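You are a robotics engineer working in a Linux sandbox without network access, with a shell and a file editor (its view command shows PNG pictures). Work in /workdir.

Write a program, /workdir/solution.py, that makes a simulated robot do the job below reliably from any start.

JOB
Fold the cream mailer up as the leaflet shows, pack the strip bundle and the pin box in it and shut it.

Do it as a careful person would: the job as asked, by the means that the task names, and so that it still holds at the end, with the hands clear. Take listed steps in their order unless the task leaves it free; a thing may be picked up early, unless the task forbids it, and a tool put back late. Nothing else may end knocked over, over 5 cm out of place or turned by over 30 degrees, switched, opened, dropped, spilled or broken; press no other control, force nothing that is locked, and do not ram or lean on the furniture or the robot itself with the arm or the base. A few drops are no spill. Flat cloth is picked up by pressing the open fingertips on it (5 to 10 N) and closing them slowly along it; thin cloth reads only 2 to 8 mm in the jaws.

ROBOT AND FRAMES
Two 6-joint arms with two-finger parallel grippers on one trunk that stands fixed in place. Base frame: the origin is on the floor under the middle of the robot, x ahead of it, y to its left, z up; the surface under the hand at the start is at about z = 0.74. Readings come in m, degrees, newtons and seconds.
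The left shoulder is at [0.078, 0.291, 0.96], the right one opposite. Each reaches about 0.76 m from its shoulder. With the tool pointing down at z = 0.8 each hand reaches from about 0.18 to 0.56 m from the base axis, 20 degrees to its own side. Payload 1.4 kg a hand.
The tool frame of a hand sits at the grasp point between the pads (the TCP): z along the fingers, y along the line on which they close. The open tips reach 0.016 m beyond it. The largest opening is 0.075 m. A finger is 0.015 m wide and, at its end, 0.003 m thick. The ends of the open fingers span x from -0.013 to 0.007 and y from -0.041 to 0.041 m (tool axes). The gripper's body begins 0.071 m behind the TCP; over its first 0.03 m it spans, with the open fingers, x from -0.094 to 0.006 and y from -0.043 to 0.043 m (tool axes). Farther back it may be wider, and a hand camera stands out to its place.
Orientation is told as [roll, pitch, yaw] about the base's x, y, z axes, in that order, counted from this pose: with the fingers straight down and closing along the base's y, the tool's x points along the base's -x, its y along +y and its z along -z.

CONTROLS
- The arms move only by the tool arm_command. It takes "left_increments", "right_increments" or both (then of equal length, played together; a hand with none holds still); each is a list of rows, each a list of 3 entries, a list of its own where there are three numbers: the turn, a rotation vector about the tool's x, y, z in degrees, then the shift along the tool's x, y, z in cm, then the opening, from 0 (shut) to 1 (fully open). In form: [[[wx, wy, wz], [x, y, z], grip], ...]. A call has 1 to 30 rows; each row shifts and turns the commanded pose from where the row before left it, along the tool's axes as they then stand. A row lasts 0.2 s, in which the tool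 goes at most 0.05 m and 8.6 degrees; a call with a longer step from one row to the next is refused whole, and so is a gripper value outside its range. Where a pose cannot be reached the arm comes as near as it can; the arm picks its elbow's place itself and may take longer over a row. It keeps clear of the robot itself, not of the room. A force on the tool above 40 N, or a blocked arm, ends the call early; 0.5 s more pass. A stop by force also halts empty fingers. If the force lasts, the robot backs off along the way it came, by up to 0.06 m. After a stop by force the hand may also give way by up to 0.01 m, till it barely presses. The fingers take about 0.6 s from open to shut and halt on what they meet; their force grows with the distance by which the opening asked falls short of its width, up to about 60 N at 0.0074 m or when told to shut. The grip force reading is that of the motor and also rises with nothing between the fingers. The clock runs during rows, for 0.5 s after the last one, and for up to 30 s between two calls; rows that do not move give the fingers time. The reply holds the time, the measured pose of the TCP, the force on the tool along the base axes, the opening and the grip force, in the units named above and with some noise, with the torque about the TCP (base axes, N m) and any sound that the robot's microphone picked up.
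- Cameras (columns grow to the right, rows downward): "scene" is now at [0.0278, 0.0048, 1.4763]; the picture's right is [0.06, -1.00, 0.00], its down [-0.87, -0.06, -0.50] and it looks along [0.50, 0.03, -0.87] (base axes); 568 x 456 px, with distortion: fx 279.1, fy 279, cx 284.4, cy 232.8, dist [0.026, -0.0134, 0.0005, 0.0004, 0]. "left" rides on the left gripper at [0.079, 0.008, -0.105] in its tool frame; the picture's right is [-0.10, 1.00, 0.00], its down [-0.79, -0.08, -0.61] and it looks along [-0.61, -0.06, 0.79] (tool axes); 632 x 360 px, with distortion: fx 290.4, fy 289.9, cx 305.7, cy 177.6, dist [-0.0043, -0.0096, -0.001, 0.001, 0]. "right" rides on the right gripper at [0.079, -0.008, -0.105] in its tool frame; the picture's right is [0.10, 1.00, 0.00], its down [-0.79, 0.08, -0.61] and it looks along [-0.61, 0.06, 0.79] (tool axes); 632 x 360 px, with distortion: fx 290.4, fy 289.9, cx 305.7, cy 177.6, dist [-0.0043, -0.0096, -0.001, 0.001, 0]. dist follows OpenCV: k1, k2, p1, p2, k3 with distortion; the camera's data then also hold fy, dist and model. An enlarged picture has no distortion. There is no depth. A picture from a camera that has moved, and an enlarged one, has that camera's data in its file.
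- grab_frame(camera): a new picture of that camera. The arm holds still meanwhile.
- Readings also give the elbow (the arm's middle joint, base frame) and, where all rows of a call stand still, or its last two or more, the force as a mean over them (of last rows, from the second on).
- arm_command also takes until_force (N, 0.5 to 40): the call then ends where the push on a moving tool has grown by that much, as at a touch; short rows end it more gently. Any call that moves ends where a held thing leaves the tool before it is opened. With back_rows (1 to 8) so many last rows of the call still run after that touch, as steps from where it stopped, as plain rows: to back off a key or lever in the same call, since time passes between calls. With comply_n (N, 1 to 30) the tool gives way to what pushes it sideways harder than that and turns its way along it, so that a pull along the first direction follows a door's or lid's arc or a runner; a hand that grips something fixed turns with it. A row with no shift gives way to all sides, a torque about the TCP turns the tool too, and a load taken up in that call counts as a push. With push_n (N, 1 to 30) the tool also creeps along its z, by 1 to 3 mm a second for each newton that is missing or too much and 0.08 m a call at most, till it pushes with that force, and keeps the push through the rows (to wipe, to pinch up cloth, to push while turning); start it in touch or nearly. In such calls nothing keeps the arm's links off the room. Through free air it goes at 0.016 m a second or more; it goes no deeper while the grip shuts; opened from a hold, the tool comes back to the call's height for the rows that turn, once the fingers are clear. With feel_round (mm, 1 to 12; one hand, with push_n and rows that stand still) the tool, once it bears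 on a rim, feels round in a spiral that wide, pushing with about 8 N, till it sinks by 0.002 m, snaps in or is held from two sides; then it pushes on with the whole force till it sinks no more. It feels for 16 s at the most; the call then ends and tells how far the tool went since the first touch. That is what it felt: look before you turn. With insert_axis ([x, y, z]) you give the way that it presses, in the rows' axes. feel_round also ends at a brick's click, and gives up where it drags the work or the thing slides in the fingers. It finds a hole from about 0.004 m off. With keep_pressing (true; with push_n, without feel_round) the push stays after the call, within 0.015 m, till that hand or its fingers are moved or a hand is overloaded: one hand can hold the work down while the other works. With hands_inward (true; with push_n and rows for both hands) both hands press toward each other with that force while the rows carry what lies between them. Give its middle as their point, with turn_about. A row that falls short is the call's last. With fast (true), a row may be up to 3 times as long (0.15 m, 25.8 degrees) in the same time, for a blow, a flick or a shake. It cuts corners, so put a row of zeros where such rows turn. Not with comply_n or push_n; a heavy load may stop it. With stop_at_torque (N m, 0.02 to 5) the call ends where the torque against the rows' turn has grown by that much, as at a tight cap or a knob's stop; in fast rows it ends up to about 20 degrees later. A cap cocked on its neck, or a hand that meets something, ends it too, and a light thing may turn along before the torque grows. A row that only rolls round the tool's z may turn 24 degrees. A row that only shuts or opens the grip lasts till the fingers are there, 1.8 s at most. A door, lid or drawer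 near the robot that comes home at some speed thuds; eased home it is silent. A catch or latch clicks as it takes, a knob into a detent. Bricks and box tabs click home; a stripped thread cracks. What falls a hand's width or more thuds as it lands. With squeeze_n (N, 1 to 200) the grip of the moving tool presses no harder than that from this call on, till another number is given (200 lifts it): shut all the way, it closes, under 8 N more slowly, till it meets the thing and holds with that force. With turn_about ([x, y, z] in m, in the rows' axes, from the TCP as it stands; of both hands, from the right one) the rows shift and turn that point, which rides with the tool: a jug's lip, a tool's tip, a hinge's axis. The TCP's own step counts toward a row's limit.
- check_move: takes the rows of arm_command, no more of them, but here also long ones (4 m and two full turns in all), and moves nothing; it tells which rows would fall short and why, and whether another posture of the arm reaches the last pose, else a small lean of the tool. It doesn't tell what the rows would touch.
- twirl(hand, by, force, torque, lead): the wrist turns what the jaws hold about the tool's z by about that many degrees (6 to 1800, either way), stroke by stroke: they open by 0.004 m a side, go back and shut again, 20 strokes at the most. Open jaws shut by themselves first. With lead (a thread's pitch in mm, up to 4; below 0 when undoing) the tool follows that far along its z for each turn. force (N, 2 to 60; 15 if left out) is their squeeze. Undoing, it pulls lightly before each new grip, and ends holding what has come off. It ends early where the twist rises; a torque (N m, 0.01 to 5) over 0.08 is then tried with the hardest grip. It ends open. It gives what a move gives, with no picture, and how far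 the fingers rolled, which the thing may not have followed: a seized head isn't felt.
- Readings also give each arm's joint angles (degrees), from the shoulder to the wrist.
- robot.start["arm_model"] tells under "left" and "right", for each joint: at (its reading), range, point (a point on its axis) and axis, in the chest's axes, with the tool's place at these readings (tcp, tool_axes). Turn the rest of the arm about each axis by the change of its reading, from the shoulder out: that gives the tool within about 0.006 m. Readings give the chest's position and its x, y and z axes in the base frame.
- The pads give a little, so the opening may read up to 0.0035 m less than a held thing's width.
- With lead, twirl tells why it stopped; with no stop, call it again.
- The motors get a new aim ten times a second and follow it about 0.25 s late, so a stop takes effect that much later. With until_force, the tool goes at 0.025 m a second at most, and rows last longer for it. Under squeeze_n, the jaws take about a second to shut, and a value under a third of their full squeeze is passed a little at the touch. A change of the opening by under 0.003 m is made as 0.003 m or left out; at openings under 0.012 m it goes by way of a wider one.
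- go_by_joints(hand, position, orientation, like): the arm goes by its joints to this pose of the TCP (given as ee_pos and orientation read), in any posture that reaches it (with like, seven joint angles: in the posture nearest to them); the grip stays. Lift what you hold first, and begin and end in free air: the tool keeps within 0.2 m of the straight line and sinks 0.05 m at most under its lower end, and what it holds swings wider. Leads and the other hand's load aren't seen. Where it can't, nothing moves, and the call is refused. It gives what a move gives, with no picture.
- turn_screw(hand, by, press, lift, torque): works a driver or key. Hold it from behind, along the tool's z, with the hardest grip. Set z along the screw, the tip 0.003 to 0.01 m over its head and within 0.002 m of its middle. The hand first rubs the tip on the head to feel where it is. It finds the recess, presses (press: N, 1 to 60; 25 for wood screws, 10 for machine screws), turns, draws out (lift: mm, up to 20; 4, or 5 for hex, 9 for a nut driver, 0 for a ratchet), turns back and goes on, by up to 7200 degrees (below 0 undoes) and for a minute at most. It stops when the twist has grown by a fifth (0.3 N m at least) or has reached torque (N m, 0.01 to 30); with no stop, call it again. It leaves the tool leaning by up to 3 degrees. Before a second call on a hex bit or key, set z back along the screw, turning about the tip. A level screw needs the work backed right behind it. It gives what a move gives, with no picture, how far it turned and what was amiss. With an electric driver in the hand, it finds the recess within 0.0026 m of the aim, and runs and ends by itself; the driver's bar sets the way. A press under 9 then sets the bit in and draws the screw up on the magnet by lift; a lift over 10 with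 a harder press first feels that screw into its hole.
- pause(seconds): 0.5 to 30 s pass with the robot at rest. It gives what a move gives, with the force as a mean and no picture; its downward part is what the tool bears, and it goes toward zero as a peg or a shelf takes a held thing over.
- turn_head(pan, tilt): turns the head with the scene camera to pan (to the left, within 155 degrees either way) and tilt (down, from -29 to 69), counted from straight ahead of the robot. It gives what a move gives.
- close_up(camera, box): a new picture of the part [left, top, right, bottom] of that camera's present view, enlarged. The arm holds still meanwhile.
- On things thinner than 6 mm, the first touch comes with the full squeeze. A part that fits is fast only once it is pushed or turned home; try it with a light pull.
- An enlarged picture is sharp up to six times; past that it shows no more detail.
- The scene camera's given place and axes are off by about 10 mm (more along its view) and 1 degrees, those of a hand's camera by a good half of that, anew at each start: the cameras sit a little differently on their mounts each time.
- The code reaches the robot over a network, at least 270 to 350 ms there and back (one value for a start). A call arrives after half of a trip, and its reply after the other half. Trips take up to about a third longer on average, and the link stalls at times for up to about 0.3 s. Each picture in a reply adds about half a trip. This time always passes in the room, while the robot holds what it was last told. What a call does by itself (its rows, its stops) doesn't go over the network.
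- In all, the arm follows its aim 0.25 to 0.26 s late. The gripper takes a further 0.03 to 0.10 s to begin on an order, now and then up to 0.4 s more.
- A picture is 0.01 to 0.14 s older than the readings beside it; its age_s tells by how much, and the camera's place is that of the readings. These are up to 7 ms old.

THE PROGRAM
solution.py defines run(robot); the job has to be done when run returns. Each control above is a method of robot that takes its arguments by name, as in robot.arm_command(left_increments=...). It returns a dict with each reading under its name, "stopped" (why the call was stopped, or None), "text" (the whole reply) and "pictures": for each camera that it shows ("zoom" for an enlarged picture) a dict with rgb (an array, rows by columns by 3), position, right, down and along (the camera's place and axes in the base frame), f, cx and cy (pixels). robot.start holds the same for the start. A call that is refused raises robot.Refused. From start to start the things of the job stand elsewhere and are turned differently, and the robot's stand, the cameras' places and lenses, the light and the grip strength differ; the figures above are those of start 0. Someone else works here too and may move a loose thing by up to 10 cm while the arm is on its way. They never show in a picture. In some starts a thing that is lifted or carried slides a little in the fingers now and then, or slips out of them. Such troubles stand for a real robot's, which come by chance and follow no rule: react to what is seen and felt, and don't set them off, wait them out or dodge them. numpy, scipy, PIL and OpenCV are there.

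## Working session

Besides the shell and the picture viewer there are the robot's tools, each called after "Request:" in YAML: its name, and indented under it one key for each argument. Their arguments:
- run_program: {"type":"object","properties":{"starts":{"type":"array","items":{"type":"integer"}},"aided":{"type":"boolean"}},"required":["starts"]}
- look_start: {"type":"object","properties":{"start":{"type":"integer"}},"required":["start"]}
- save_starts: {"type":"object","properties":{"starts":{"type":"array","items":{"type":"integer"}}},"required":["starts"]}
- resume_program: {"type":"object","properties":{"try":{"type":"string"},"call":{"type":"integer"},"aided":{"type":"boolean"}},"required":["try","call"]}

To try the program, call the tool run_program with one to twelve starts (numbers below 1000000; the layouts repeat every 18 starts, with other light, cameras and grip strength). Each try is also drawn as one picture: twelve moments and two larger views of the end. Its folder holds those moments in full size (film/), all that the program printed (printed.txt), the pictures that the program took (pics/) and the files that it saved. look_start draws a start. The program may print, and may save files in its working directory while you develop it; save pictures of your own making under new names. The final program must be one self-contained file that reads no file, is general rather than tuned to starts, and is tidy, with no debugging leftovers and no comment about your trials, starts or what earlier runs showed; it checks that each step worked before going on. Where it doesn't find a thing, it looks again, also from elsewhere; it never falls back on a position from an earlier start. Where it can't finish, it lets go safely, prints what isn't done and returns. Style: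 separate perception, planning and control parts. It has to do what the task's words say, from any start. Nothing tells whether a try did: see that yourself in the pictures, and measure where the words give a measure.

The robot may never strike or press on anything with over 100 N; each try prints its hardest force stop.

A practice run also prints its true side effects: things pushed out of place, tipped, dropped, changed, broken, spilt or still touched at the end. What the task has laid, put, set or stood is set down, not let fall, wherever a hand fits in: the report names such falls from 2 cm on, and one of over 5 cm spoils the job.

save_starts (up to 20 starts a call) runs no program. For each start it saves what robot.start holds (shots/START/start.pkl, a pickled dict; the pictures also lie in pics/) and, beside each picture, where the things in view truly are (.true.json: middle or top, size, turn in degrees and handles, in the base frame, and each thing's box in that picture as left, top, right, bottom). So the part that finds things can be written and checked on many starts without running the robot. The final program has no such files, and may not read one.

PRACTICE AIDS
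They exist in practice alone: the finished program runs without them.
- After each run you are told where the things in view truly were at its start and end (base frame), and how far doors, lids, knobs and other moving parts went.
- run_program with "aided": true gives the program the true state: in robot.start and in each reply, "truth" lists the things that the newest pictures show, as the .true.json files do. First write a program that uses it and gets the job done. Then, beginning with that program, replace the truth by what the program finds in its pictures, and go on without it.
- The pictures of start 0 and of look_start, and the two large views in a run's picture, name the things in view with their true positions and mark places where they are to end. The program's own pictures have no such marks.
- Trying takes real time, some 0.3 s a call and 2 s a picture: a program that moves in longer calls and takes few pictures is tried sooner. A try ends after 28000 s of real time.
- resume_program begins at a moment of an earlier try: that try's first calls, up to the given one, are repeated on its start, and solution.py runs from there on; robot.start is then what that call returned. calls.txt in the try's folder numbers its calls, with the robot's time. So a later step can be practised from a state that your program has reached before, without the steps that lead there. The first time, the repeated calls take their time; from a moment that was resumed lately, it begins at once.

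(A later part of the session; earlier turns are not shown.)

```bash
cd /workdir; cat src/g_job.py
```

```text
# What the opening reads (m) with a thing in the jaws.
GRIP_WIDTHS = {'front wall': (0.001, 0.005), 'lid': (0.001, 0.005), 'tuck flap': (0.001, 0.005), 'side wall': (0.007, 0.011),
               **{name: ((width - 5) * MM, (width + 3) * MM) for name, (_, width, _) in ITEMS.items()}}

# A step of the job: what it is for, the creases that it may leave at any angle, and how it is done.
Step = namedtuple('Step', 'text creases action')


class Job:
    def __init__(self, robot):
        self.link = Link(robot)
        self.hands = {-1: Arm(self.link, 'left'), 1: Arm(self.link, 'right')}
        self.left, self.right = self.hands.values()
        self.eyes, self.planner = Eyes(self.link), None
        self.grips, self.picked = {}, None
        self.pans = [12, 0, 25]

    @property
    def box(self):
        return self.eyes.box

    # ------------------------------------------------------------ moving

    def wait(self, seconds):
        self.link.call('pause', seconds=seconds)

    def other(self, arm):
        return self.right if arm is self.left else self.left

    def room(self, arm):
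        return Room(self.box, self.eyes.around, self.other(arm))

    def go(self, arm, stop):
        """Takes a hand to a stop (base frame) by a free way."""
        q, spare = arm.solve(stop.T)
        if spare < -LEEWAY:
            raise Trouble(f'the {arm.side} arm does not reach')
        arm.swing(self.room(arm).route(arm, q, max(stop.width, arm.width)) if self.planner else [q], stop.width)
        if arm.adrift or arm.miss() > 0.008:
            arm.regain()

    def park(self, arm):
        out = level(55 * np.sign(arm.base[1]))
        stop = Stop(arm.stand @ pose(upright(-out), arm.base + 0.25 * out + Z), arm.width)
        if apart(stop.T, arm.last.T) > 0.02:
            self.go(arm, stop)

    def approach(self, arm, aim, ranges=None):
        """Takes a hand to the stop that aim() gives in the mailer's frame and looks from there, till the mailer is where it was taken to be."""
        for _ in range(3):
            self.go(arm, placed(self.box.T, [aim()])[0])
            if self.eyes.look(arm, ranges) < 0.015:
                return
        raise Trouble('the mailer does not stay put')

    def play(self, arm, stops, **options):
        """Runs through stops given in the mailer's frame; the first is gone to in a straight line."""
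        stops = placed(self.box.T, stops)
        arm.follow(line(arm.last, stops[0], 0.008, 4) + stops[1:], **options)

    def together(self, ways):
        """Takes both hands through their stops ({arm: stops}, equally many, in the base frame) in step."""
        rows = {arm: [] for arm in ways}
        for legs in zip(*[zip([arm.last] + stops, stops) for arm, stops in ways.items()]):
            count = max(len(line(a, b, 0.012, 4)) for a, b in legs)
            for arm, (a, b) in zip(ways, legs):
                rows[arm] += line(a, b, least=count)
        self.link.drive({arm: arm.orders(stops) for arm, stops in rows.items()})

    def near(self, *names, by=10):
        return {name: (self.box.angles[name] - by, self.box.angles[name] + by) for name in names}

    # ------------------------------------------------------------ gripping the mailer

    def holds(self, arm, what):
        """Whether a hand was shut on a thing and its opening bears that out."""
        return self.grips.get(arm) == what and GRIP_WIDTHS[what][0] < arm.read('width') < GRIP_WIDTHS[what][1]

    def gripped(self, arm, what):
        """Notes what a hand has been shut on, and makes sure that it holds it."""
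        self.grips[arm] = what
        if not self.holds(arm, what):
            raise Trouble(f'the {arm.side} hand does not hold the {what}')

    def take(self, arm, what, fork, way, ranges=None):
        """Puts the jaws astride a panel, along the stop that fork(shut) gives, and shuts them."""
        if self.grips.get(arm) != what:
            self.let_go(arm)
            self.approach(arm, lambda: backed(fork(False), way), ranges)
            self.play(arm, through([backed(fork(False), way), fork(False), fork(True)], 0.01) + [fork(True)] * 4)
        self.gripped(arm, what)

    def take_front(self):
        """The left hand grips the raised front wall and stands it upright."""
        if self.grips.get(self.left) != 'front wall':
            steepness = self.planner.front_steepness(self.box)
            self.take(self.left, 'front wall', lambda shut: front_reach(self.box.angles['front'], steepness, shut), 0.06, {'front': (25, 95)})
            self.play(self.left, [front_fork(angle, push=-4 * Z) for angle in np.linspace(max(self.box.angles['front'], steepness), 90, 8)])
            self.box.angles['front'] = 90

    def take_side(self, side):
        self.take(self.hands[side], 'side wall', lambda shut: mirrored([side_pinch(0 if shut else 0.035, height=30)], side)[0], 0.06)

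    def take_tuck(self, side):
        fork = lambda shut: tuck_fork(side, self.box.angles['lid'], self.box.angles['tuck'], 0 if shut else 0.04)
        self.take(self.hands[side], 'tuck flap', fork, 0.045, self.near('lid', 'tuck'))

    def press(self, arm, force):
        """The hand that holds the mailer presses it on the table."""
        arm.follow(line(arm.last, arm.last._replace(push=-force * Z), least=3))

    def let_go(self, arm):
        """Opens a hand that holds the mailer and draws it back along its fingers."""
        if arm in self.grips:
            way = 0.045 if self.grips.pop(arm) == 'tuck flap' else 0.065
            opened = [Stop(arm.last.T, width) for width in (arm.width, 0.012, 0.022, 0.03, 0.03)]
            arm.follow(opened + line(opened[-1], backed(opened[-1], way)))

    def carry(self, side, work):
        """The hand that holds the mailer slides it to the best place for a work, once the other hand is off it."""
        arm, goal = self.hands[side], self.planner.better_place(work, self.box.T, 4)
        self.let_go(self.hands[-side])
        if goal is not None:
            self.park(self.hands[-side])
            held = inverse(self.box.T) @ arm.last.T
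            way = self.planner.way(self.box, goal, {side: [Stop(held, 0)]})
            arm.follow([Stop(T @ held, arm.width) for T in way])
            self.box.T = goal
            self.gripped(arm, self.grips[arm])
            self.eyes.look()

    # ------------------------------------------------------------ getting ready

    def survey(self):
        for arm in self.hands.values():
            self.park(arm)
        self.pans.append(self.pans.pop(0))
        self.eyes.survey(self.pans[-1])
        self.planner = Planner(self.hands, self.eyes.around)

    def calibrate(self, arm):
        """Learns an arm's errors from its camera's pictures of the flat blank."""
        sightings = []
        self.park(self.other(arm))
        for T in lookouts(arm, self.box.at(0, 45), self.room(arm), 6, 0.065):
            if arm.solve(T)[1] < 0:
                continue
            self.go(arm, Stop(T, OPEN))
            if not sightings:
                self.eyes.measure_mount(arm)
            camera = self.eyes.sight(arm, rough=len(sightings) < 2)
            if camera is not None:
                sightings.append((arm.angles(), camera))
                arm.calibrate(sightings)
        self.park(arm)
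        if len(sightings) < 4 or self.eyes.look() > 0.005:
            raise Trouble(f'the {arm.side} camera does not make out the mailer')

    def lay_blank(self):
        """Slides the flat blank, with two fingertips on it, to where its front and back walls are within reach."""
        arm = self.left
        for _ in range(16):
            goal = self.planner.better_place(wall_work(), self.box.T, 10)
            if goal is None:
                return
            way = self.planner.way(self.box, goal, {}, 0.003)[:32]
            grip = self.planner.slide_grip(self.box, way)
            self.go(arm, placed(self.box.T, [moved(grip, 0.04 * Z)])[0])
            if self.eyes.look(arm) < 0.015:
                way = way @ inverse(way[0]) @ self.box.T
                self.play(arm, through([moved(grip, 0.04 * Z), grip], 0.01))
                stops = slide_stops(way, grip, 12)
                arm.follow(stops + line(moved(stops[-1], 0), moved(stops[-1], 0.04 * Z), 0.015))
                self.box.T = way[len(way) * 3 // 4]
                self.eyes.look(arm)
        raise Trouble('the blank does not slide')

    # ------------------------------------------------------------ front and back walls

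    def raise_wall(self, wall, enough):
        """Pinches a wall between its edge and the floor and swings it up, till it stays up far enough."""
        arm, span = self.left, WALL_PINCHES[wall][2] + 0.005
        wide = span + (0.008 if wall == 'front' else 0.0055)
        lean = lambda: -3 if wall == 'front' else max(-3, self.box.angles[wall] - 10)
        pinch = lambda tilt, force, opening, asked=None: wall_pinch(wall, tilt, opening, force, asked or opening)
        self.lay_blank()
        for _ in range(7):
            self.approach(arm, lambda: moved(pinch(lean(), 0, wide), Z * 0.055), {wall: (0, 70)})
            rest, start = self.box.angles[wall], lean()
            if rest > enough:
                return
            top, width = min(58, 88 - rest + start), span * math.cos(math.radians(rest - start))
            self.play(arm, [moved(pinch(start, 0, wide), Z * h) for h in (0.045, 0.035, 0.025, 0.017, 0.01, 0.005)]
                      + [pinch(start, force, wide) for force in (0, 7, 14, 20, 20)])
            self.play(arm, [pinch(start, 20, w, width - 0.012) for w in np.linspace(wide - 0.002, width, 5)], squeeze_n=14)
            self.play(arm, [pinch(tilt, 20, width, width - 0.012) for tilt in np.linspace(start, top, 20)])
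            self.wait(3)
            self.box.angles[wall] = springs_back_to(top + rest - start)
            back = [pinch(top + s * (lean() - top), 15, width + s * (wide - width)) for s in np.linspace(0, 1, 9)]
            self.play(arm, back + through([moved(back[-1], Z * 0.002), backed(back[-1], 0.05)]), squeeze_n=200)
        raise Trouble(f'the {wall} wall does not come up')

    def fold_back(self):
        """Grips the raised lid and folds the back wall far past square by it, so that it stays square."""
        arm, rest = self.left, lambda: self.box.angles['back']
        if rest() > 78:
            return
        if rest() < 22:
            self.raise_wall('back', 22)
        self.approach(arm, lambda: lid_reach(rest(), 0.068), self.near('back'))
        start = max(rest(), 48)
        self.play(arm, through([lid_reach(rest(), 0.068), lid_reach(rest(), 0)], 0.012))
        self.play(arm, through([lid_reach(rest(), 0), lid_fork(start)], 0.008) + [lid_fork(start)] * 3)
        self.gripped(arm, 'lid')
        self.box.angles['back'] = start
        self.carry(-1, bend_work())
        self.play(arm, [lid_bend(back) for back in np.r_[np.arange(start, 140, 3.5), np.linspace(140, 156, 10)]])
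        self.wait(7)
        self.play(arm, [lid_fork(back, push=-2 * Z) for back in np.linspace(150, 90, 16)])
        self.box.angles.update({'back': 88, 'ear_b+': -18, 'ear_b-': -18})
        self.carry(-1, front_work())
        self.play(arm, [lid_fork(90, w) for w in (0, 0.01, 0.03, 0.055, 0.055)] + through([lid_fork(90, 0.055), lid_fork(90, 0.055, out=0.07)], 0.012))
        self.grips.pop(arm)
        self.eyes.look(arm, {'back': (40, 100)})
        if rest() < 78:
            raise Trouble('the back wall does not stay up')

    # ------------------------------------------------------------ ears and side walls

    def steady(self, side, work):
        """The other hand holds the mailer down where some work on one side of it can be done."""
        if side > 0:
            self.take_front()
        else:
            self.take_side(1)
        self.carry(-side, work)
        self.press(self.hands[-side], 10)

    def fold_flap(self, side, flap, enough, first):
        """Pushes an ear or a wing well past square, from a first angle on and farther each time, till it stays in far enough."""
        arm, name = self.hands[side], sided(flap, side)
        sweep = lambda start, end: flap_sweep(self.box.angles, flap, side, start, end)
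        ranges = lambda: {name: (-30, 115), **self.near(PANELS[name][0], by=12)}
        self.approach(arm, lambda: sweep(self.box.angles[name], first)[0][0], ranges())
        for top in range(first, 171, 6):
            if self.box.angles[name] > enough:
                return
            way, stops = sweep(self.box.angles[name], top)
            self.play(arm, through(way, 0.012) + stops)
            self.wait(5)
            self.box.angles[name] = rest = springs_back_to(top - 6)
            self.play(arm, sweep(top, rest - 10)[1] + through(sweep(rest - 10, top)[0][::-1], 0.012))
            self.eyes.look(arm, ranges())
        if self.box.angles[name] < enough:
            raise Trouble(f'the flap {name} does not stay in')

    def fold_ears(self, side):
        self.steady(side, ear_work(side))
        for ear in ('ear_b', 'ear_f'):
            if self.box.angles[sided(ear, side)] < 82:
                self.fold_flap(side, ear, 82, 158)

    def stand_back(self):
        """Pushes the back wall upright again."""
        arm, rest = self.right, self.box.angles['back']
        way = [backed(wing_push(rest, 0.012), 0.04), wing_push(rest, 0.012)]
        self.go(arm, placed(self.box.T, way)[0])
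        self.play(arm, through(way) + [wing_push(back) for back in np.linspace(rest, 95, 10)] + [wing_push(95)] * 3
                  + through([wing_push(95), wing_push(80), backed(wing_push(80), 0.05)], 0.01))
        self.box.angles['back'] = 86

    def shovel(self, side):
        """The holding hand tips the mailer, and the other gets under the side flap and lifts it."""
        arm, holder = self.hands[side], self.hands[-side]
        self.approach(arm, lambda: course(SHOVEL, side)[0])
        held = placed(inverse(self.box.T), [holder.last])[0]
        tipping = lambda *angles: [tipped(held, side, angle) for angle in angles]
        self.play(holder, tipping(0, 0, 2, 4, 6, 8))
        self.play(arm, through(course(SHOVEL, side), 0.01))
        self.together({arm: placed(self.box.T, course(SIDE_UP[:2], side)), holder: placed(self.box.T, tipping(6, 0))})
        self.box.T = self.planner.place(roll_work(side))[0]
        self.together({arm: placed(self.box.T, course(SIDE_UP[2:3], side)), holder: placed(self.box.T, tipping(0))})
        self.press(holder, 8)
        self.gripped(holder, self.grips[holder])
        self.box.angles[sided('outer', side)] = 40
        self.eyes.look(arm, {sided('outer', side): (20, 60), sided('top', side): (0, 25), sided('inner', side): (0, 25)})

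    def roll_side(self, side):
        """Raises a side flap, rolls it over the ears and seats its tabs; the hand ends holding the double wall."""
        arm, fold = self.hands[side], lambda name: self.box.angles[sided(name, side)]
        if self.box.locked(side):
            return
        if fold('inner') > 85 and fold('outer') > 80:
            self.take_side(side)
            return self.seat_side(side, stands=True)
        again = fold('top') + fold('inner') > 80
        if again:
            self.steady(side, roll_work(side))
        else:
            self.fold_ears(side)
        if side > 0:
            self.stand_back()
        if again:
            self.approach(arm, lambda: course(SIDE_AGAIN, side)[0])
        else:
            self.shovel(side)
        self.play(arm, through(course(SIDE_AGAIN if again else SIDE_UP[2:] + SIDE_OVER, side), 0.008, 4))
        if arm.miss() > 0.015:
            raise Trouble('the side wall does not roll over')
        self.seat_side(side)

    def make_way(self, side):
        """The holding hand gets out of the way of the one that pinches a side wall. Till one side is locked, it still has to keep the front wall upright."""
        holder = self.hands[-side]
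        if self.grips.get(holder) == 'front wall':
            opened, fork = front_fork(90, 0.016), front_fork(90, aside=True)
            self.play(holder, [opened] * 2 + line(opened, fork._replace(width=opened.width), 0.005, 3) + [fork] * 3 + [fork._replace(push=-8 * Z)] * 2)
            self.gripped(holder, 'front wall')
        else:
            self.let_go(holder)
            self.park(holder)

    def seat_side(self, side, stands=False):
        """Pinches a rolled wall together and rocks the pinch, which drags the inner wall down, till both tabs click home.

        Without the clicks, only a wall that has been seen to stand by itself counts as done."""
        arm, clicks = self.hands[side], self.link.clicks + 2
        play = lambda stops, **options: self.play(arm, mirrored(stops, side), **options)
        pinch = lambda width, force, rock=0: side_pinch(width, -force * Z, rock=rock)
        self.box.angles.update({sided(name, side): angle for name, angle in PINCHED.items()})
        for stroke, squeeze in enumerate((14, 20, 9, 14)):
            play([pinch(width, 3) for width in (0.015, 0.008, 0, 0, 0)] + [pinch(0, force) for force in (6, 9, 12, 12)], squeeze_n=200)
            self.gripped(arm, 'side wall')
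            self.box.T = self.box.T @ pose(np.eye(3), X * (carried(inverse(self.box.T) @ arm.pose(), TIP)[0] - 0.09 * side))
            if not stroke:
                self.make_way(side)
            for start, rock in ((0, 9), (9, 12), (12, 15)):
                play([pinch(0, 12, angle) for angle in np.r_[start, start, np.arange(start, rock, 1.5), rock, rock, rock]], squeeze_n=squeeze)
                if self.link.clicks >= clicks:
                    break
            if stands or self.link.clicks >= clicks:
                self.box.angles.update(finished(side))
            play([pinch(0, 3, rock)] + [pinch(0.018, 0, rock)] * 2 + [pinch(0.018, 0, angle) for angle in np.linspace(rock, 0, 5)], squeeze_n=200)
            if self.box.locked(side):
                play([pinch(0, 0)] * 4)
                self.eyes.look()
                return
        raise Trouble('the tabs do not click')

    # ------------------------------------------------------------ packing

    def locate(self, name):
        """Where an item lies: by the head's camera or, failing that, by the right hand's from over its last place."""
        found = self.eyes.find(name)
        if found is None:
            for T in lookouts(self.right, self.eyes.items[name][:3, 3], self.room(self.right), 2):
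                if found is None:
                    self.go(self.right, Stop(T, OPEN))
                    found = self.eyes.find(name, self.right)
            self.park(self.right)
        if found is None:
            raise Trouble(f'the {name} is not to be seen')
        return found

    def make_room(self, name):
        """Sees to it that the mailer stands where the right hand reaches into it with the items still to pack."""
        work = pack_work({other: self.planner.pick(self.eyes.items[other])[1] for other in list(ITEMS)[list(ITEMS).index(name):]})
        if self.left in self.grips or self.planner.better_place(work, self.box.T, 20) is not None:
            self.take_side(-1)
            self.carry(-1, work)
            self.let_go(self.left)
        self.park(self.left)

    def pick_up(self, name):
        """Takes an item and lifts it a little. Gives the tool's tilt along it."""
        arm, (length, width, _) = self.right, np.array(ITEMS[name]) * MM
        for _ in range(4):
            item, tilt = self.planner.pick(self.eyes.items[name])
            self.go(arm, Stop(shifted(item @ item_grip(tilt), 0.06 * Z), OPEN))
            found = self.eyes.find(name, arm)
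            if found is None:
                raise Trouble(f'the {name} is no longer to be seen')
            seen = min((found @ pose(turn(Z, end), 0) for end in (0, 180)), key=lambda T: apart(T, item))
            if apart(seen, item) < 0.018:
                break
        else:
            raise Trouble(f'the {name} does not stay put')
        self.picked = grip = Stop(seen @ item_grip(tilt), width + 0.022)
        arm.follow(through([arm.last, moved(grip, 0.04 * Z), grip], 0.01) + [grip._replace(width=width + 0.008)] * 2)
        arm.follow([grip._replace(width=0.0)] * 6, squeeze_n=18)
        self.gripped(arm, name)
        arm.load = np.c_[carried(inverse(item_grip(tilt)), lattice(np.linspace(-0.4, 0.4, 4) * length, (-0.012, 0.012), (0,)).reshape(-1, 3)), np.full(8, 0.012)]
        arm.follow(line(arm.last, moved(arm.last, 0.035 * Z), 0.01))
        self.gripped(arm, name)
        return tilt

    def release(self, arm):
        """Opens the jaws a little on an item that has been set down, and lifts the hand off it."""
        width = ITEMS[self.grips.pop(arm)][1] * MM
        opened = [Stop(arm.last.T, width + more) for more in (0.002, 0.005, 0.005, 0.005)]
        arm.load = arm.load[:0]
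        arm.follow(opened + line(opened[-1], moved(opened[-1], 0.08 * Z), 0.01), squeeze_n=200)

    def pack(self, name):
        """Takes an item from the tray and sets it down in its place in the mailer."""
        arm = self.right
        self.let_go(arm)
        self.park(arm)
        if lies_packed(self.box, name, self.locate(name)):
            return
        self.make_room(name)
        tilt = self.pick_up(name)
        over = packed(name, tilt, OVER_WALL)
        beside = moved(over, mm(170, -20, 5))
        self.go(arm, placed(self.box.T, [beside])[0])
        self.eyes.look()
        self.gripped(arm, name)
        self.play(arm, through([beside, over], 0.015) + through([over, packed(name, tilt)], 0.008) + [packed(name, tilt, push=-2 * Z)] * 2)
        self.gripped(arm, name)
        if arm.miss() > 0.02:
            raise Trouble(f'the {name} does not go in')
        self.eyes.items[name] = self.box.T @ pose(np.eye(3), mm(0, PACKING[name][0], 10))
        self.release(arm)
        self.park(arm)
        self.eyes.look()
        if not lies_packed(self.box, name, self.locate(name)):
            raise Trouble(f'the {name} does not lie in the mailer')

    # ------------------------------------------------------------ the lid

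    def fold_tuck(self):
        """The right hand folds the tuck flap past square and lets it come back, still holding it."""
        self.take_side(-1)
        self.carry(-1, lid_work())
        self.press(self.left, 8)
        self.take_tuck(1)
        bent = lambda tuck: tuck_fork(1, np.interp(tuck, (50, 105), (0, -13)), tuck, push=0.018 * tuck * Y)
        self.play(self.right, [bent(tuck) for tuck in np.linspace(self.box.angles['tuck'], 105, 24)])
        self.wait(4)
        self.play(self.right, [tuck_fork(1, lid, tuck) for lid, tuck in np.linspace((-10, 100), (0, 48), 12)])
        self.box.angles.update(lid=0, tuck=48)
        self.gripped(self.right, 'tuck flap')

    def fold_wing(self, side):
        self.let_go(self.hands[side])
        self.take_tuck(-side)
        self.press(self.hands[-side], 6)
        self.fold_flap(side, 'wing', 87.5, 151)

    def shut_lid(self):
        """Lowers the lid, turns the tuck flap in behind the front wall and presses the lid home."""
        arm, fold = self.left, lambda name: self.box.angles[name]
        self.let_go(arm)
        self.park(self.right)
        if fold('lid') < 70:
            self.approach(arm, lambda: lid_down(fold('lid'), fold('tuck'))[0], self.near('lid', 'tuck'))
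            self.play(arm, through(lid_down(fold('lid'), fold('tuck')), 0.005, 3))
            pressing = [lid_press(*row) for row in LID_HOME]
        else:
            pressing = [backed(lid_press(70, 0, 62, 0), 0.02), lid_press(*LID_HOME[-1])]
            self.approach(arm, lambda: pressing[0])
        self.play(arm, pressing[:1] * 2 + through(pressing, 0.005, 3) + pressing[-1:] * 3)
        self.wait(8)
        self.play(arm, through([lid_press(90, 0, 62, 0), backed(lid_press(90, 0, 62, 0), 0.07)]))
        self.box.angles.update(SHUT)
        self.park(arm)
        self.eyes.look(None, spans('lid', 'tuck'))
        if fold('lid') < 86 or fold('tuck') < 75:
            raise Trouble('the lid does not stay shut')

    # ------------------------------------------------------------ the whole job

    def withdraw(self, arm):
        """Takes a hand off whatever it holds or touches; an item is put back where it was taken."""
        what = self.grips.get(arm)
        if what in ITEMS and arm.read('width') > GRIP_WIDTHS[what][0]:
            down = self.picked._replace(width=0.0)
            arm.follow(line(arm.last, moved(arm.last, Z * max(0, TABLE + 0.1 - arm.last.T[2, 3])), 0.01))
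            self.go(arm, moved(down, 0.035 * Z))
            arm.follow(line(arm.last, down, 0.008))
            return self.release(arm)
        arm.load = arm.load[:0]
        self.grips.pop(arm, None)
        width = float(arm.read('width'))
        if width > 0.001:
            springy = width > 0.006 and not (self.box and self.box.locked(1 if arm is self.right else -1))
            width = OPEN if springy else min(OPEN, width + 0.025)
        here = Stop(arm.last.T, width)
        near = self.box and self.room(arm).gaps(arm, arm.wanted, width)[0] < 0.015
        stops = [here] * 3 + (through([here, backed(here, 0.06), moved(backed(here, 0.06), 0.04 * Z)], 0.01) if near else [])
        arm.follow(list(itertools.takewhile(lambda stop: arm.solve(stop.T)[1] > -LEEWAY, stops)) or [here], squeeze_n=200)

    def clear(self, keep_hold):
        """Takes the hands away. The one that has held the mailer longest goes last, or keeps its hold if that is sound."""
        last = next(iter(self.grips), self.left)
        first = self.other(last)
        actions = [(self.withdraw, first), (self.park, first), (self.withdraw, last), (self.park, last), (self.park, first)]
        if keep_hold and any(self.holds(last, what) for what in ('front wall', 'side wall', 'tuck flap')):
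            del actions[2:]
        for action, arm in actions:
            try:
                action(arm)
            except Trouble as trouble:
                print(f'while clearing the {arm.side} hand: {trouble}')

    def attempt(self, step):
        """Does a step; where it fails, clears the hands, looks afresh and tries again. Tells whether it was done."""
        for tried in range(6):
            try:
                if tried and self.planner:
                    self.eyes.look(None, spans(*step.creases))
                step.action()
                return True
            except Trouble as trouble:
                print(f'{step.text}: {trouble}')
                self.clear(keep_hold=tried % 2 == 0)
        return False

    def steps(self):
        step = lambda text, creases, method, *arguments: Step(text, creases, functools.partial(method, *arguments))
        ears = lambda side: ['front', 'back', sided('ear_b', side), sided('ear_f', side)]
        return [step('find the mailer and the things to pack', [], self.survey),
                step('calibrate the left arm', [], self.calibrate, self.left),
                step('slide the blank within reach', [], self.lay_blank),
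                step('calibrate the right arm', [], self.calibrate, self.right),
                step('raise the front wall', ['front'], self.raise_wall, 'front', 42),
                step('raise the back wall', ['back', 'lid'], self.fold_back),
                step('fold the right ears in', ears(1), self.fold_ears, 1),
                step('roll the right wall', ['outer+'] + ears(1), self.roll_side, 1),
                step('fold the left ears in', ears(-1), self.fold_ears, -1),
                step('roll the left wall', ['outer-'] + ears(-1), self.roll_side, -1),
                *[step(f'pack the {name}', [], self.pack, name) for name in ITEMS],
                step('fold the tuck flap', ['lid', 'tuck'], self.fold_tuck),
                step('fold the left wing', ['lid', 'tuck', 'wing-'], self.fold_wing, -1),
                step('fold the right wing', ['lid', 'tuck', 'wing+'], self.fold_wing, 1),
                step('shut the lid', ['lid', 'tuck'], self.shut_lid)]


def run(robot):
    job = Job(robot)
    undone = list(itertools.dropwhile(job.attempt, job.steps()))
    print('Not done: ' + '; '.join(step.text for step in undone) if undone else 'The mailer is folded, packed and shut.')
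```

```bash
cd /workdir; cat src/d_steps.py src/d_where.py
```

```text
# ================================================================ planning: the folds, in the mailer's frame
FRONT_CREASE, BACK_CREASE = mm(0, -56.5), mm(0, 56.5)


def fingertip(side, width):
    """The tip of one finger (side: +1 or -1 along the tool's y)."""
    return TIP + Y * side * (width / 2 + 0.001)


# Where a flat wall is pinched: the side of the floor it is on, x along its crease (mm), and how far its edge lies from the crease.
WALL_PINCHES = {'front': (-1, -35, 0.0585), 'back': (1, -109, 0.056)}


def wall_pinch(wall, tilt, width, force, asked):
    """One fingertip bears on the board just inside a wall's crease; the other stands beyond the wall's edge."""
    side, x, _ = WALL_PINCHES[wall]
    at = fingertip(-side, width)
    T = tool_at(turn(side * X, tilt) @ tool_axes(-Z, -X), mm(x, side * 50.5, 1.5), at)
    return Stop(T, asked, -(0.2 * side * Y + Z) * force, at)


def front_fork(front, width=0.0, push=np.zeros(3), steeper=0.0, aside=False):
    """The jaws astride the front wall, which stands at an angle; the tool may be steeper than the wall, or lean well out of the other hand's way."""
    x, slant = (-64, -34) if aside else (-50, -24)
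    grip = tool_at(turn(Z, slant) @ tool_axes(Y, -X), mm(x, -80))
    return Stop(swung(-X, front, FRONT_CREASE) @ swung(-X, steeper, mm(0, -97)) @ grip, width, push)


def front_reach(front, steepness, shut=False):
    """The jaws that take the front wall, with the tool no flatter than some angle; as they shut they bring the wall to it."""
    steeper = max(0, steepness - front)
    return front_fork(front + steeper) if shut else front_fork(front, 0.03 + 0.0006 * steeper, steeper=steeper)


def lid_fork(back, width=0.0, push=np.zeros(3), steeper=0.0, out=0.0):
    """The jaws astride the lid's left corner, with lid and back wall in line; or drawn out past its edge by some way."""
    R = turn(Z, 22) @ tool_axes(-Y, -X)
    grip = tool_at(turn(X, steeper) @ R, mm(-54, 205) + level(150) * out)
    return Stop(swung(X, back, BACK_CREASE) @ grip, width, push)


def lid_reach(rest, out):
    """The open jaws on their way to a lid that rests low; the tool stays steeper than the lid to clear the table."""
    steeper = max(0, 48 - rest)
    return moved(lid_fork(rest, 0.055, steeper=steeper, out=out), -Z * 0.0004 * steeper)


def lid_bend(back):
    """The grip on the lid while it folds the back wall; far over, it pushes near the crease so as not to bend the lid."""
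    stop = lid_fork(back, push=-Z * np.interp(back, (80, 120, 135, 155), (2.5, 4, 4.5, 12)))
    near_crease = Mailer(np.eye(4), {'back': back}).at(-54, np.interp(back, (125, 150), (205, 135)), 0, 'back')
    return stop._replace(at=carried(inverse(stop.T), near_crease))


def mirrored(stops, side):
    """Stops laid out for the mailer's right side (+1), for either side."""
    flip, swap = np.diag([side, 1, 1, 1.0]), np.diag([1, side, 1, 1.0])
    return [Stop(flip @ stop.T @ swap, stop.width, stop.push * [side, 1, 1], stop.at * [1, side, 1]) for stop in stops]


def from_side(tilt, lean, spin=0):
    """The tool's turn when it comes from the right (tilt) and from the front (lean); spin takes its camera from the front to the right."""
    return turn(Y, tilt) @ turn(X, lean) @ turn(Z, spin) @ tool_axes(-Z, -Y)


def surface(parts, step=0.002):
    """Points along all lines between the corners of convex parts."""
    return np.vstack([np.linspace(a, b, 2 + int(np.linalg.norm(b - a) / step)) for part in parts
                      for i, a in enumerate(part) for b in part[:i]])


FINGERS = surface([hand_parts(0.0)[k] for k in (0, 1, 4, 5)])


def bearing_on(box, panel, R, x, y, gap=0.0):
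    """The shut hand, turned so, with its tip behind a point (mm) of a panel and just touching the panel's outer face."""
    F = box.frames()[panel]
    T = tool_at(R, carried(F, mm(x, y)))
    points = carried(inverse(F) @ T, FINGERS)
    depth = points[in_polygon(points[:, :2], SHAPE.outline[panel]), 2].max()
    return Stop(shifted(T, -F[:3, 2] * (depth + HALF + gap)), 0.0)


# For each flap that is swept round: where it is pushed (mm on the blank) and how hard (N), and the tool's
# tilt, lean and spin with the flap at 0, 90 and 156 degrees. The left ones are given as their mirror images.
SWEEPS = {'ear_b': ((128, 73), 1.4, (40, 18, -40), (42, 26, -34), (45, 37, -35)),
          'ear_f': ((128, -80), 1.4, (31, 3, 20), (49, 18, -16), (43, 1, -46)),
          'wing+': ((121, 180), 2.6, (62, -3, 65), (73, 0, 58), (71, 38, 64)),
          'wing-': ((121, 192), 2.6, (21, 16, -90), (36, 18, -88), (58, 15, -107))}


def flap_sweep(angles, flap, side, start, end):
    """An ear or a wing pushed round from one angle to another: the way up to it, and the sweep."""
    point, force, *turns = SWEEPS.get(flap) or SWEEPS[sided(flap, side)]

    def stop(angle, gap=0.0):
        R = from_side(*(np.interp(angle, (0, 90, 156), values) for values in zip(*turns)))
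        box = Mailer(np.eye(4), {**angles, flap + '+': angle})
        push = box.frames()[flap + '+'][:3, 2] * force * np.interp(angle - start, (0, 20, 150), (0, 0.7, 1))
        return bearing_on(box, flap + '+', R, *point, gap)._replace(push=push * (end > start))

    way = [backed(stop(start, 0.012), 0.04), stop(start, 0.012)]
    return mirrored(way, side), mirrored([stop(a) for a in np.linspace(start, end, 2 + int(abs(end - start) / 7))], side)


def wing_push(back, gap=0.0):
    """The shut hand behind the right wing, to push the lid and the back wall upright."""
    return bearing_on(Mailer(np.eye(4), {'back': back}), 'wing+', from_side(85, 12, 25), 110, 160, gap)


def tipped(stop, side, angle):
    """The stop of a hand that holds the mailer and tips it, so that one side comes off the table."""
    return Stop(swung(-side * Y, angle, mm(-93 * side, 0)) @ stop.T, 0.0)


# A side wall's way up and over: the leading fingertip's x, y and z (mm), the tool's tilt, the opening (mm), and the push along x and z (N).
SHOVEL = [(258, -62, 63, 45, 4, 0, 0), (205, -28, 10, 45, 4, 0, 0)]
SIDE_UP = [(196, -24, 30, 48, 4, -0.3, 1), (182, -18, 52, 52, 4, -0.7, 1.3), (164, -12, 74, 52, 4, -1, 1.2), (142, -12, 90, 50, 4, -1.3, 0.8),
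           (120, -12, 99, 50, 4, -1.5, 0.4), (99, -12, 102, 50, 14, -1.5, 0)]
SIDE_OVER = [(80, -12, 99, 50, 42, -2, -0.5), (66, -12, 91, 48, 62, -2, -1.7), (56, -12, 80, 38, 58, -1.5, -2.7), (51, -12, 66, 26, 52, -0.5, -3.3),
             (50, -12, 52, 18, 50, 0.5, -3.5), (54, -12, 38, 11, 45, 0.5, -3.5), (63, -12, 26, 4, 35, 0, -3), (76, -12, 20, 0, 21, 0, -3)]
# Where a flap that was rolled before has sprung back, the open jaws come astride it and push it upright.
SIDE_AGAIN = [(130, -12, 122, 45, 68, 0, 0), (100, -12, 88, 45, 68, 0, 0), (72, -12, 90, 48, 62, -2, 0)] + SIDE_OVER[2:]


def side_stop(x, y, z, tilt, opening, push_x, push_z):
    width = opening * MM
    return Stop(tool_at(from_side(tilt, 25), mm(x, y, z), TIP + Y * width / 2), width, np.array([push_x, 0, push_z]))


def side_pinch(width=0.0, push=np.zeros(3), height=20, rock=0.0):
    """The jaws astride the right double wall; rocked inward, they drag its inner half down."""
    return Stop(swung(-Y, rock, mm(90, 0, 40)) @ tool_at(from_side(0, 25), mm(90, -12, height)), width, push)


def standing(lid, tuck):
    """The mailer with its walls up, at the origin."""
    return Mailer(np.eye(4), {**LOCKED, 'lid': lid, 'tuck': tuck})


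def tuck_fork(side, lid, tuck, width=0.0, push=np.zeros(3)):
    """The jaws of the right (+1) or the left hand astride the tuck flap."""
    x, slant = (50, -55) if side > 0 else (-45, 20)
    return Stop(standing(lid, tuck).frames()['tuck'] @ tool_at(turn(Z, slant) @ tool_axes(-Y, X), mm(x, 255)), width, push)


def lid_tool(pitch):
    return turn(X, pitch) @ turn(Y, -20) @ tool_axes(-Z, X)


def ridge_pinch(lid, tuck, gap, force):
    """The jaws over the ridge between lid and tuck flap: one fingertip on the flap, the other finger a gap (mm) behind the lid."""
    box, R = standing(lid, tuck), lid_tool(np.interp(lid, (10, 69), (0, 44)))
    face, on_tuck = box.frames()['lid'], box.at(-15, 259.5, -1.5, 'tuck')
    width = (carried(inverse(face), on_tuck)[2] + HALF + gap * MM) / abs(R[:, 1] @ face[:3, 2])
    at = TIP + mm(-5, 0) + Y * width / 2
    return Stop(tool_at(R, on_tuck, at), width, -force * Z, at)


def lid_down(lid, tuck):
    """The jaws come down over that ridge, fold the tuck flap far in by closing, and lower the lid with it."""
    first = ridge_pinch(lid, tuck, 16, 0)
    folding = [ridge_pinch(lid + more, max(tuck, fold), gap, force) for more, fold, gap, force in ((2, 70, 12, 2), (5, 90, 6, 4), (8, 108, 0, 5))]
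    return [backed(first, 0.025), first] + folding + [ridge_pinch(low, fold, 0, force) for low, fold, force in np.linspace((min(lid + 10, 69), 124, 5), (69, 128, 3), 5)]


# Then the rear fingertip alone presses the lid home: its fold, the tool's pitch, the opening (mm) and the push down (N).
LID_HOME = [(69, 40, 44, 2), (70, 25, 50, 2), (72, 10, 54, 2), (80, 5, 62, 3), (90, 0, 62, 5), (90, 0, 62, 9)]


def lid_press(lid, pitch, opening, force):
    at = fingertip(-1, opening * MM) + mm(-5, 0)
    return Stop(tool_at(lid_tool(pitch), standing(lid, 90).at(-15, 195, -2, 'lid'), at), opening * MM, -force * Z, at)


# The panels by which the flat blank may be slid: x and y (mm), the camera's side (degrees), and the panel's radius (mm).
SLIDING_PANELS = [(123, 0, 0, 65), (-123, 0, 0, 65), (187, 0, 0, 60), (-187, 0, 0, 60), (0, -84, 90, 95), (0, 86, 90, 95), (0, 251, 90, 80), (0, 0, 0, 110)]


def sliding(x, y, spin):
    """Both open fingertips on the flat blank."""
    return Stop(tool_at(upright(level(spin)), mm(x, y, 1.5)), 0.072)


def slide_stops(way, grip, force):
    """The stops, in the base frame, that press on the blank and slide it along a way; each pushes ahead against the table's friction."""
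    poses = way @ grip.T
    ahead = [Stop(T, grip.width, force * (0.35 * unit(step) - Z)) for T, step in zip(poses[1:], np.diff(poses[:, :3, 3], axis=0) + 1e-9)]
    return [Stop(poses[0], grip.width, -share * force * Z) for share in (0.3, 0.6, 1)] + ahead + [Stop(poses[-1], grip.width, -0.4 * force * Z)]


# Where each item goes across the mailer's floor (mm), and how far it is rocked to keep the hand off the walls (degrees).
PACKING = {'strip bundle': (35, 22), 'pin box': (-14, -3)}
OVER_WALL = 0.088


def item_grip(tilt):
    """The tool in the frame of an item that it holds, leaning along it."""
    return tool_at(turn(Y, tilt) @ upright(X), mm(4, 0, -3), TIP + X * 0.006)


def packed(name, tilt, height=0.0, width=0.0, push=np.zeros(3)):
    """The hand with an item that stands on one long edge in its place, or some way above it."""
    (y, rock), (_, half_width, half_height) = PACKING[name], np.array(ITEMS[name]) / 2
    T = swung(X, rock, mm(0, y - half_width * np.sign(rock), 1.5)) @ pose(np.eye(3), mm(0, y, 1.5 + half_height))
    return Stop(shifted(T @ item_grip(tilt), Z * height), width, push)


# ================================================================ planning: where the mailer is worked on, and its way there
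FLOOR = block((-93, 93), (-56, 56), (0,))

# A piece of work: the mailer's best spot (x, y, yaw) and how little that matters, its creases, the points of it
# that have to lie on the table, and the hands' stops ({side: stops}).
Work = namedtuple('Work', 'wish slack angles bearing stops')


def finished(*sides):
    return {**LOCKED, **{sided(name, side): angle for name, angle in ROLLED.items() for side in sides}}


def course(rows, side):
    return mirrored([side_stop(*row) for row in rows], side)


def sweep_stops(flap, side):
    way, stops = flap_sweep(LOCKED, flap, side, 0, 158)
    return way + stops[::6] + stops[-1:]


def anchor(side):
    """The other hand's grip while a side is worked on."""
    return front_fork(90) if side > 0 else side_pinch()


def wall_work():
    pinches = [wall_pinch(wall, tilt, 0.065, 0, 0.065) for wall in WALL_PINCHES for tilt in (-3, 30, 58)]
    return Work((0.45, 0.2, -12), (0.04, 0.05, 8), {}, np.r_[FLOOR, [mm(-112, 50)]], {-1: pinches + [lid_reach(25, 0.068), lid_fork(48)]})


def bend_work():
    return Work((0.44, 0.2, -12), (0.04, 0.05, 8), {'front': 45, 'back': 48}, FLOOR, {-1: [lid_fork(back) for back in (48, 90, 135, 156)]})


def front_work():
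    forks = [lid_fork(90), lid_fork(90, out=0.07), backed(front_reach(45, 55), 0.06), front_reach(45, 55), front_fork(90)]
    return Work((0.44, 0.2, -15), (0.04, 0.05, 20), {'front': 45, 'back': 88}, FLOOR, {-1: forks})


def ear_work(side):
    stops = sweep_stops('ear_b', side) + sweep_stops('ear_f', side) + course(SHOVEL + SIDE_UP[:2], side)
    if side > 0:
        return Work((0.385, 0.25, -80), (0.01, 0.015, 2), LOCKED, FLOOR, {1: stops + [wing_push(66, 0.012), wing_push(95)], -1: [tipped(anchor(1), 1, 3)]})
    return Work((0.415, 0.2, -95), (0.01, 0.015, 2), finished(1), FLOOR, {-1: stops, 1: [anchor(-1)]})


def roll_work(side):
    stops = course(SIDE_UP[2:] + SIDE_OVER + SIDE_AGAIN[:2], side) + mirrored([side_pinch(), backed(side_pinch(), 0.065), side_pinch(rock=16)], side)
    if side > 0:
        return Work((0.385, 0.24, -80), (0.01, 0.015, 2), {**LOCKED, 'outer+': 45}, FLOOR, {1: stops, -1: [anchor(1), backed(front_fork(90, aside=True), 0.06)]})
    return Work((0.415, 0.2, -95), (0.01, 0.015, 2), {**finished(1), 'outer-': 45}, FLOOR, {-1: stops, 1: [anchor(-1)]})


def pack_work(tilts):
    stops = [packed(name, tilt, height) for name, tilt in tilts.items() for height in (0, OVER_WALL + 0.005)]
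    return Work((0.385, 0.145, -98), (0.02, 0.03, 4), finished(1, -1), FLOOR, {1: stops, -1: mirrored([side_pinch()], -1)})


def lid_work():
    forks = lambda side: [tuck_fork(side, 0, 48), backed(tuck_fork(side, 0, 48), 0.045)]
    right = forks(1) + [tuck_fork(1, 0, 0), backed(tuck_fork(1, 0, 0), 0.045), tuck_fork(1, -13, 105)] + sweep_stops('wing', 1)
    shutting = lid_down(0, 48)[::2] + [lid_press(*row) for row in LID_HOME[::2]]
    left = forks(-1) + sweep_stops('wing', -1) + shutting + mirrored([side_pinch()], -1)
    return Work((0.42, 0.2, -100), (0.01, 0.015, 2), finished(1, -1), FLOOR, {1: right, -1: left})


def resting(spots):
    """The mailer's poses for spots on the table (x, y, yaw)."""
    return standing_at(*np.moveaxis(spots, -1, 0), TABLE + HALF)


def lookouts(arm, thing, room, count, scatter=0.0):
    """Tool poses, as unlike each other as may be, from which a hand's camera looks at a thing, or at points scattered round it."""
    out = unit((thing - arm.base) * [1, 1, 0])
    draws = np.random.default_rng(0).uniform((-40, -20, -85, 0.19, -scatter, -scatter), (40, 45, 85, 0.27, scatter, scatter), (800, 6))
    R = turn(out, draws[:, 0]) @ turn(np.cross(Z, out), -draws[:, 1]) @ turn(Z, draws[:, 2]) @ upright(-out)
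    sight = R @ arm.mount[:3, 2]
    T = tool_at(R, thing + draws[:, 4:] @ np.eye(3)[:2] - sight * draws[:, 3:4], arm.mount[:3, 3])
    q, spare = arm.solve(T)
    good = np.flatnonzero((spare > 8) & (sight[:, 2] < -0.55) & (room.gaps(arm, q, OPEN) > 0.035))
    chosen = list(good[np.argsort(sight[good, 2] - draws[good, 3] + 0.002 * np.abs(draws[good, 2]))[:1]])
    while 0 < len(chosen) < min(count, len(good)):
        chosen.append(good[cdist(q[good] * [1, 1, 1, 1, 1, 0.5], q[chosen] * [1, 1, 1, 1, 1, 0.5]).min(1).argmax()])
    return T[chosen[:1] + sorted(chosen[1:], key=lambda k: q[k, 5])]


class Planner:
    """Finds places for the mailer where the arms reach and nothing is in the way, and ways to slide it there."""

    def __init__(self, arms, around):
        self.arms, self.around = arms, around

    def strain(self, work):
        """A function that tells for an array of spots how far the margins of a work fall short there."""
        points = np.vstack(Mailer(np.eye(4), work.angles).slabs())[::2]

        def at(spots):
            T = resting(spots)
            cloud = carried(T, points)
            margins = [self.around.clearance(cloud).min(-1) / MM, (cloud[..., 0].min(-1) - 0.13) / MM,
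                       (carried(T, work.bearing)[..., 0].min(-1) - self.around.front) / MM + 5]
            for side, stops in work.stops.items():
                margins.append(self.arms[side].leeway(T[..., None, :, :] @ np.array([stop.T for stop in stops]), self.around).min(-1) + 4)
            return np.sum(np.maximum(0, 12 - np.array(margins)) ** 2, 0)
        return at

    def cost(self, work):
        strain = self.strain(work)
        return lambda spots: strain(spots) + np.sum(((spots - work.wish) / work.slack) ** 2, -1)

    def place(self, work):
        """The best pose for a work, and its cost."""
        cost = self.cost(work)
        spot = least(cost, work.wish, np.minimum(np.multiply(work.slack, 4), (0.07, 0.1, 20)))
        return resting(spot), cost(spot)

    def better_place(self, work, T, margin):
        """The best pose for a work. None if a pose that the mailer has is as good, within a margin."""
        best, cost = self.place(work)
        if apart(T, best) > 0.008 and self.cost(work)(spot_of(T)) > cost + margin:
            return best

    def way(self, mailer, goal, stops, step=0.012):
        """Poses that take the mailer from where it is to a goal by the least strained way, with the hands at these stops ({side: stops})."""
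        ends = np.array([spot_of(mailer.T), spot_of(goal)])
        ends[1, 2] = ends[0, 2] + wrapped(ends[1, 2] - ends[0, 2])
        cell, room, metric = np.array((0.012, 0.012, 4)), np.array((0.08, 0.14, 16)), (1, 1, 0.0026)
        grid = lattice(*[np.arange(*limits) for limits in zip(ends.min(0) - room, ends.max(0) + room, cell)])
        strain = self.strain(Work(None, None, mailer.angles, FLOOR[:1] * 0, stops))
        spots, toll = grid.reshape(-1, 3), np.ravel([strain(plane) for plane in grid]) + 40
        tree = cKDTree(spots / cell)
        a, b = tree.query_pairs(1.8, output_type='ndarray').T
        links = csr_matrix(((toll[a] + toll[b]) * np.linalg.norm((spots[a] - spots[b]) * metric, axis=1), (a, b)), (len(spots),) * 2)
        first, last = tree.query(ends / cell)[1]
        onward, way = shortest_path(links, directed=False, indices=last, return_predecessors=True)[1], [first]
        while way[-1] != last:
            way.append(onward[way[-1]])
        way = np.vstack([ends[0], spots[way[1:-1]], ends[1]])
        for _ in range(3):
            way[1:-1] = (way[:-2] + way[1:-1] + way[2:]) / 3
        gone = np.r_[0, np.cumsum(np.linalg.norm(np.diff(way, axis=0) * metric, axis=1))]
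        marks = np.linspace(0, gone[-1], 2 + int(gone[-1] / step))
        return resting(np.stack([np.interp(marks, gone, values) for values in way.T], -1))

    def front_steepness(self, mailer):
        """How steep the left hand has to be at least to get at the front wall."""
        def merit(steepness):
            stop = front_reach(mailer.angles['front'], steepness)
            return min(8, self.arms[-1].leeway(mailer.T @ np.array([stop.T, backed(stop, 0.06).T]), self.around).min()) - 0.01 * steepness
        return max((0, 55, 60, 65, 70, 75, 80), key=merit)

    def pick(self, item):
        """The item's pose, seen from the end that the right hand best comes from, and the tool's tilt; the more tilt, the farther it reaches."""
        def merit(choice):
            T = choice[0] @ item_grip(choice[1])
            spare = self.arms[1].leeway(np.array([T, shifted(T, Z * OVER_WALL)]), self.around, low=False).min()
            return 8 * min(spare - 8, 0) + 0.1 * min(spare, 40) + choice[1]
        return max(((item @ pose(turn(Z, end), 0), tilt) for end in (0, 180) for tilt in (34, 26, 18, 10, 0)), key=merit)

    def slide_grip(self, mailer, way):
        """Where the left hand's fingertips best stand to slide the blank along a way: on a flat panel that has to shift more than to turn."""
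        cloud, hand = Mailer(np.eye(4), mailer.angles).cloud(), hand_balls(OPEN)
        raised = cKDTree(np.r_[cloud[cloud[:, 2] > 0.012], [Z]])

        def merit(choice):
            grip, radius = choice
            T = way @ grip.T
            over_table = (carried(T, [Y * 0.04, -Y * 0.04])[..., 0].min() - self.around.front) / MM
            spare = min(self.arms[-1].leeway(np.r_[T, [shifted(T[0], 0.04 * Z)]], self.around, width=OPEN).min(), over_table,
                        (raised.query(carried(grip.T, hand[:, :3]))[0] - hand[:, 3]).min() / MM)
            twisting = radius * MM * math.radians(angle_between(T[0], T[-1])) / (np.linalg.norm(T[0, :3, 3] - T[-1, :3, 3]) + 0.01)
            return min(spare - 6, 0) + 0.01 * min(spare, 30) - 3 * twisting
        return max(((sliding(x, y, spin + end), radius) for x, y, spin, radius in SLIDING_PANELS for end in (0, 180, -30, 30, 150, 210)), key=merit)[0]
```

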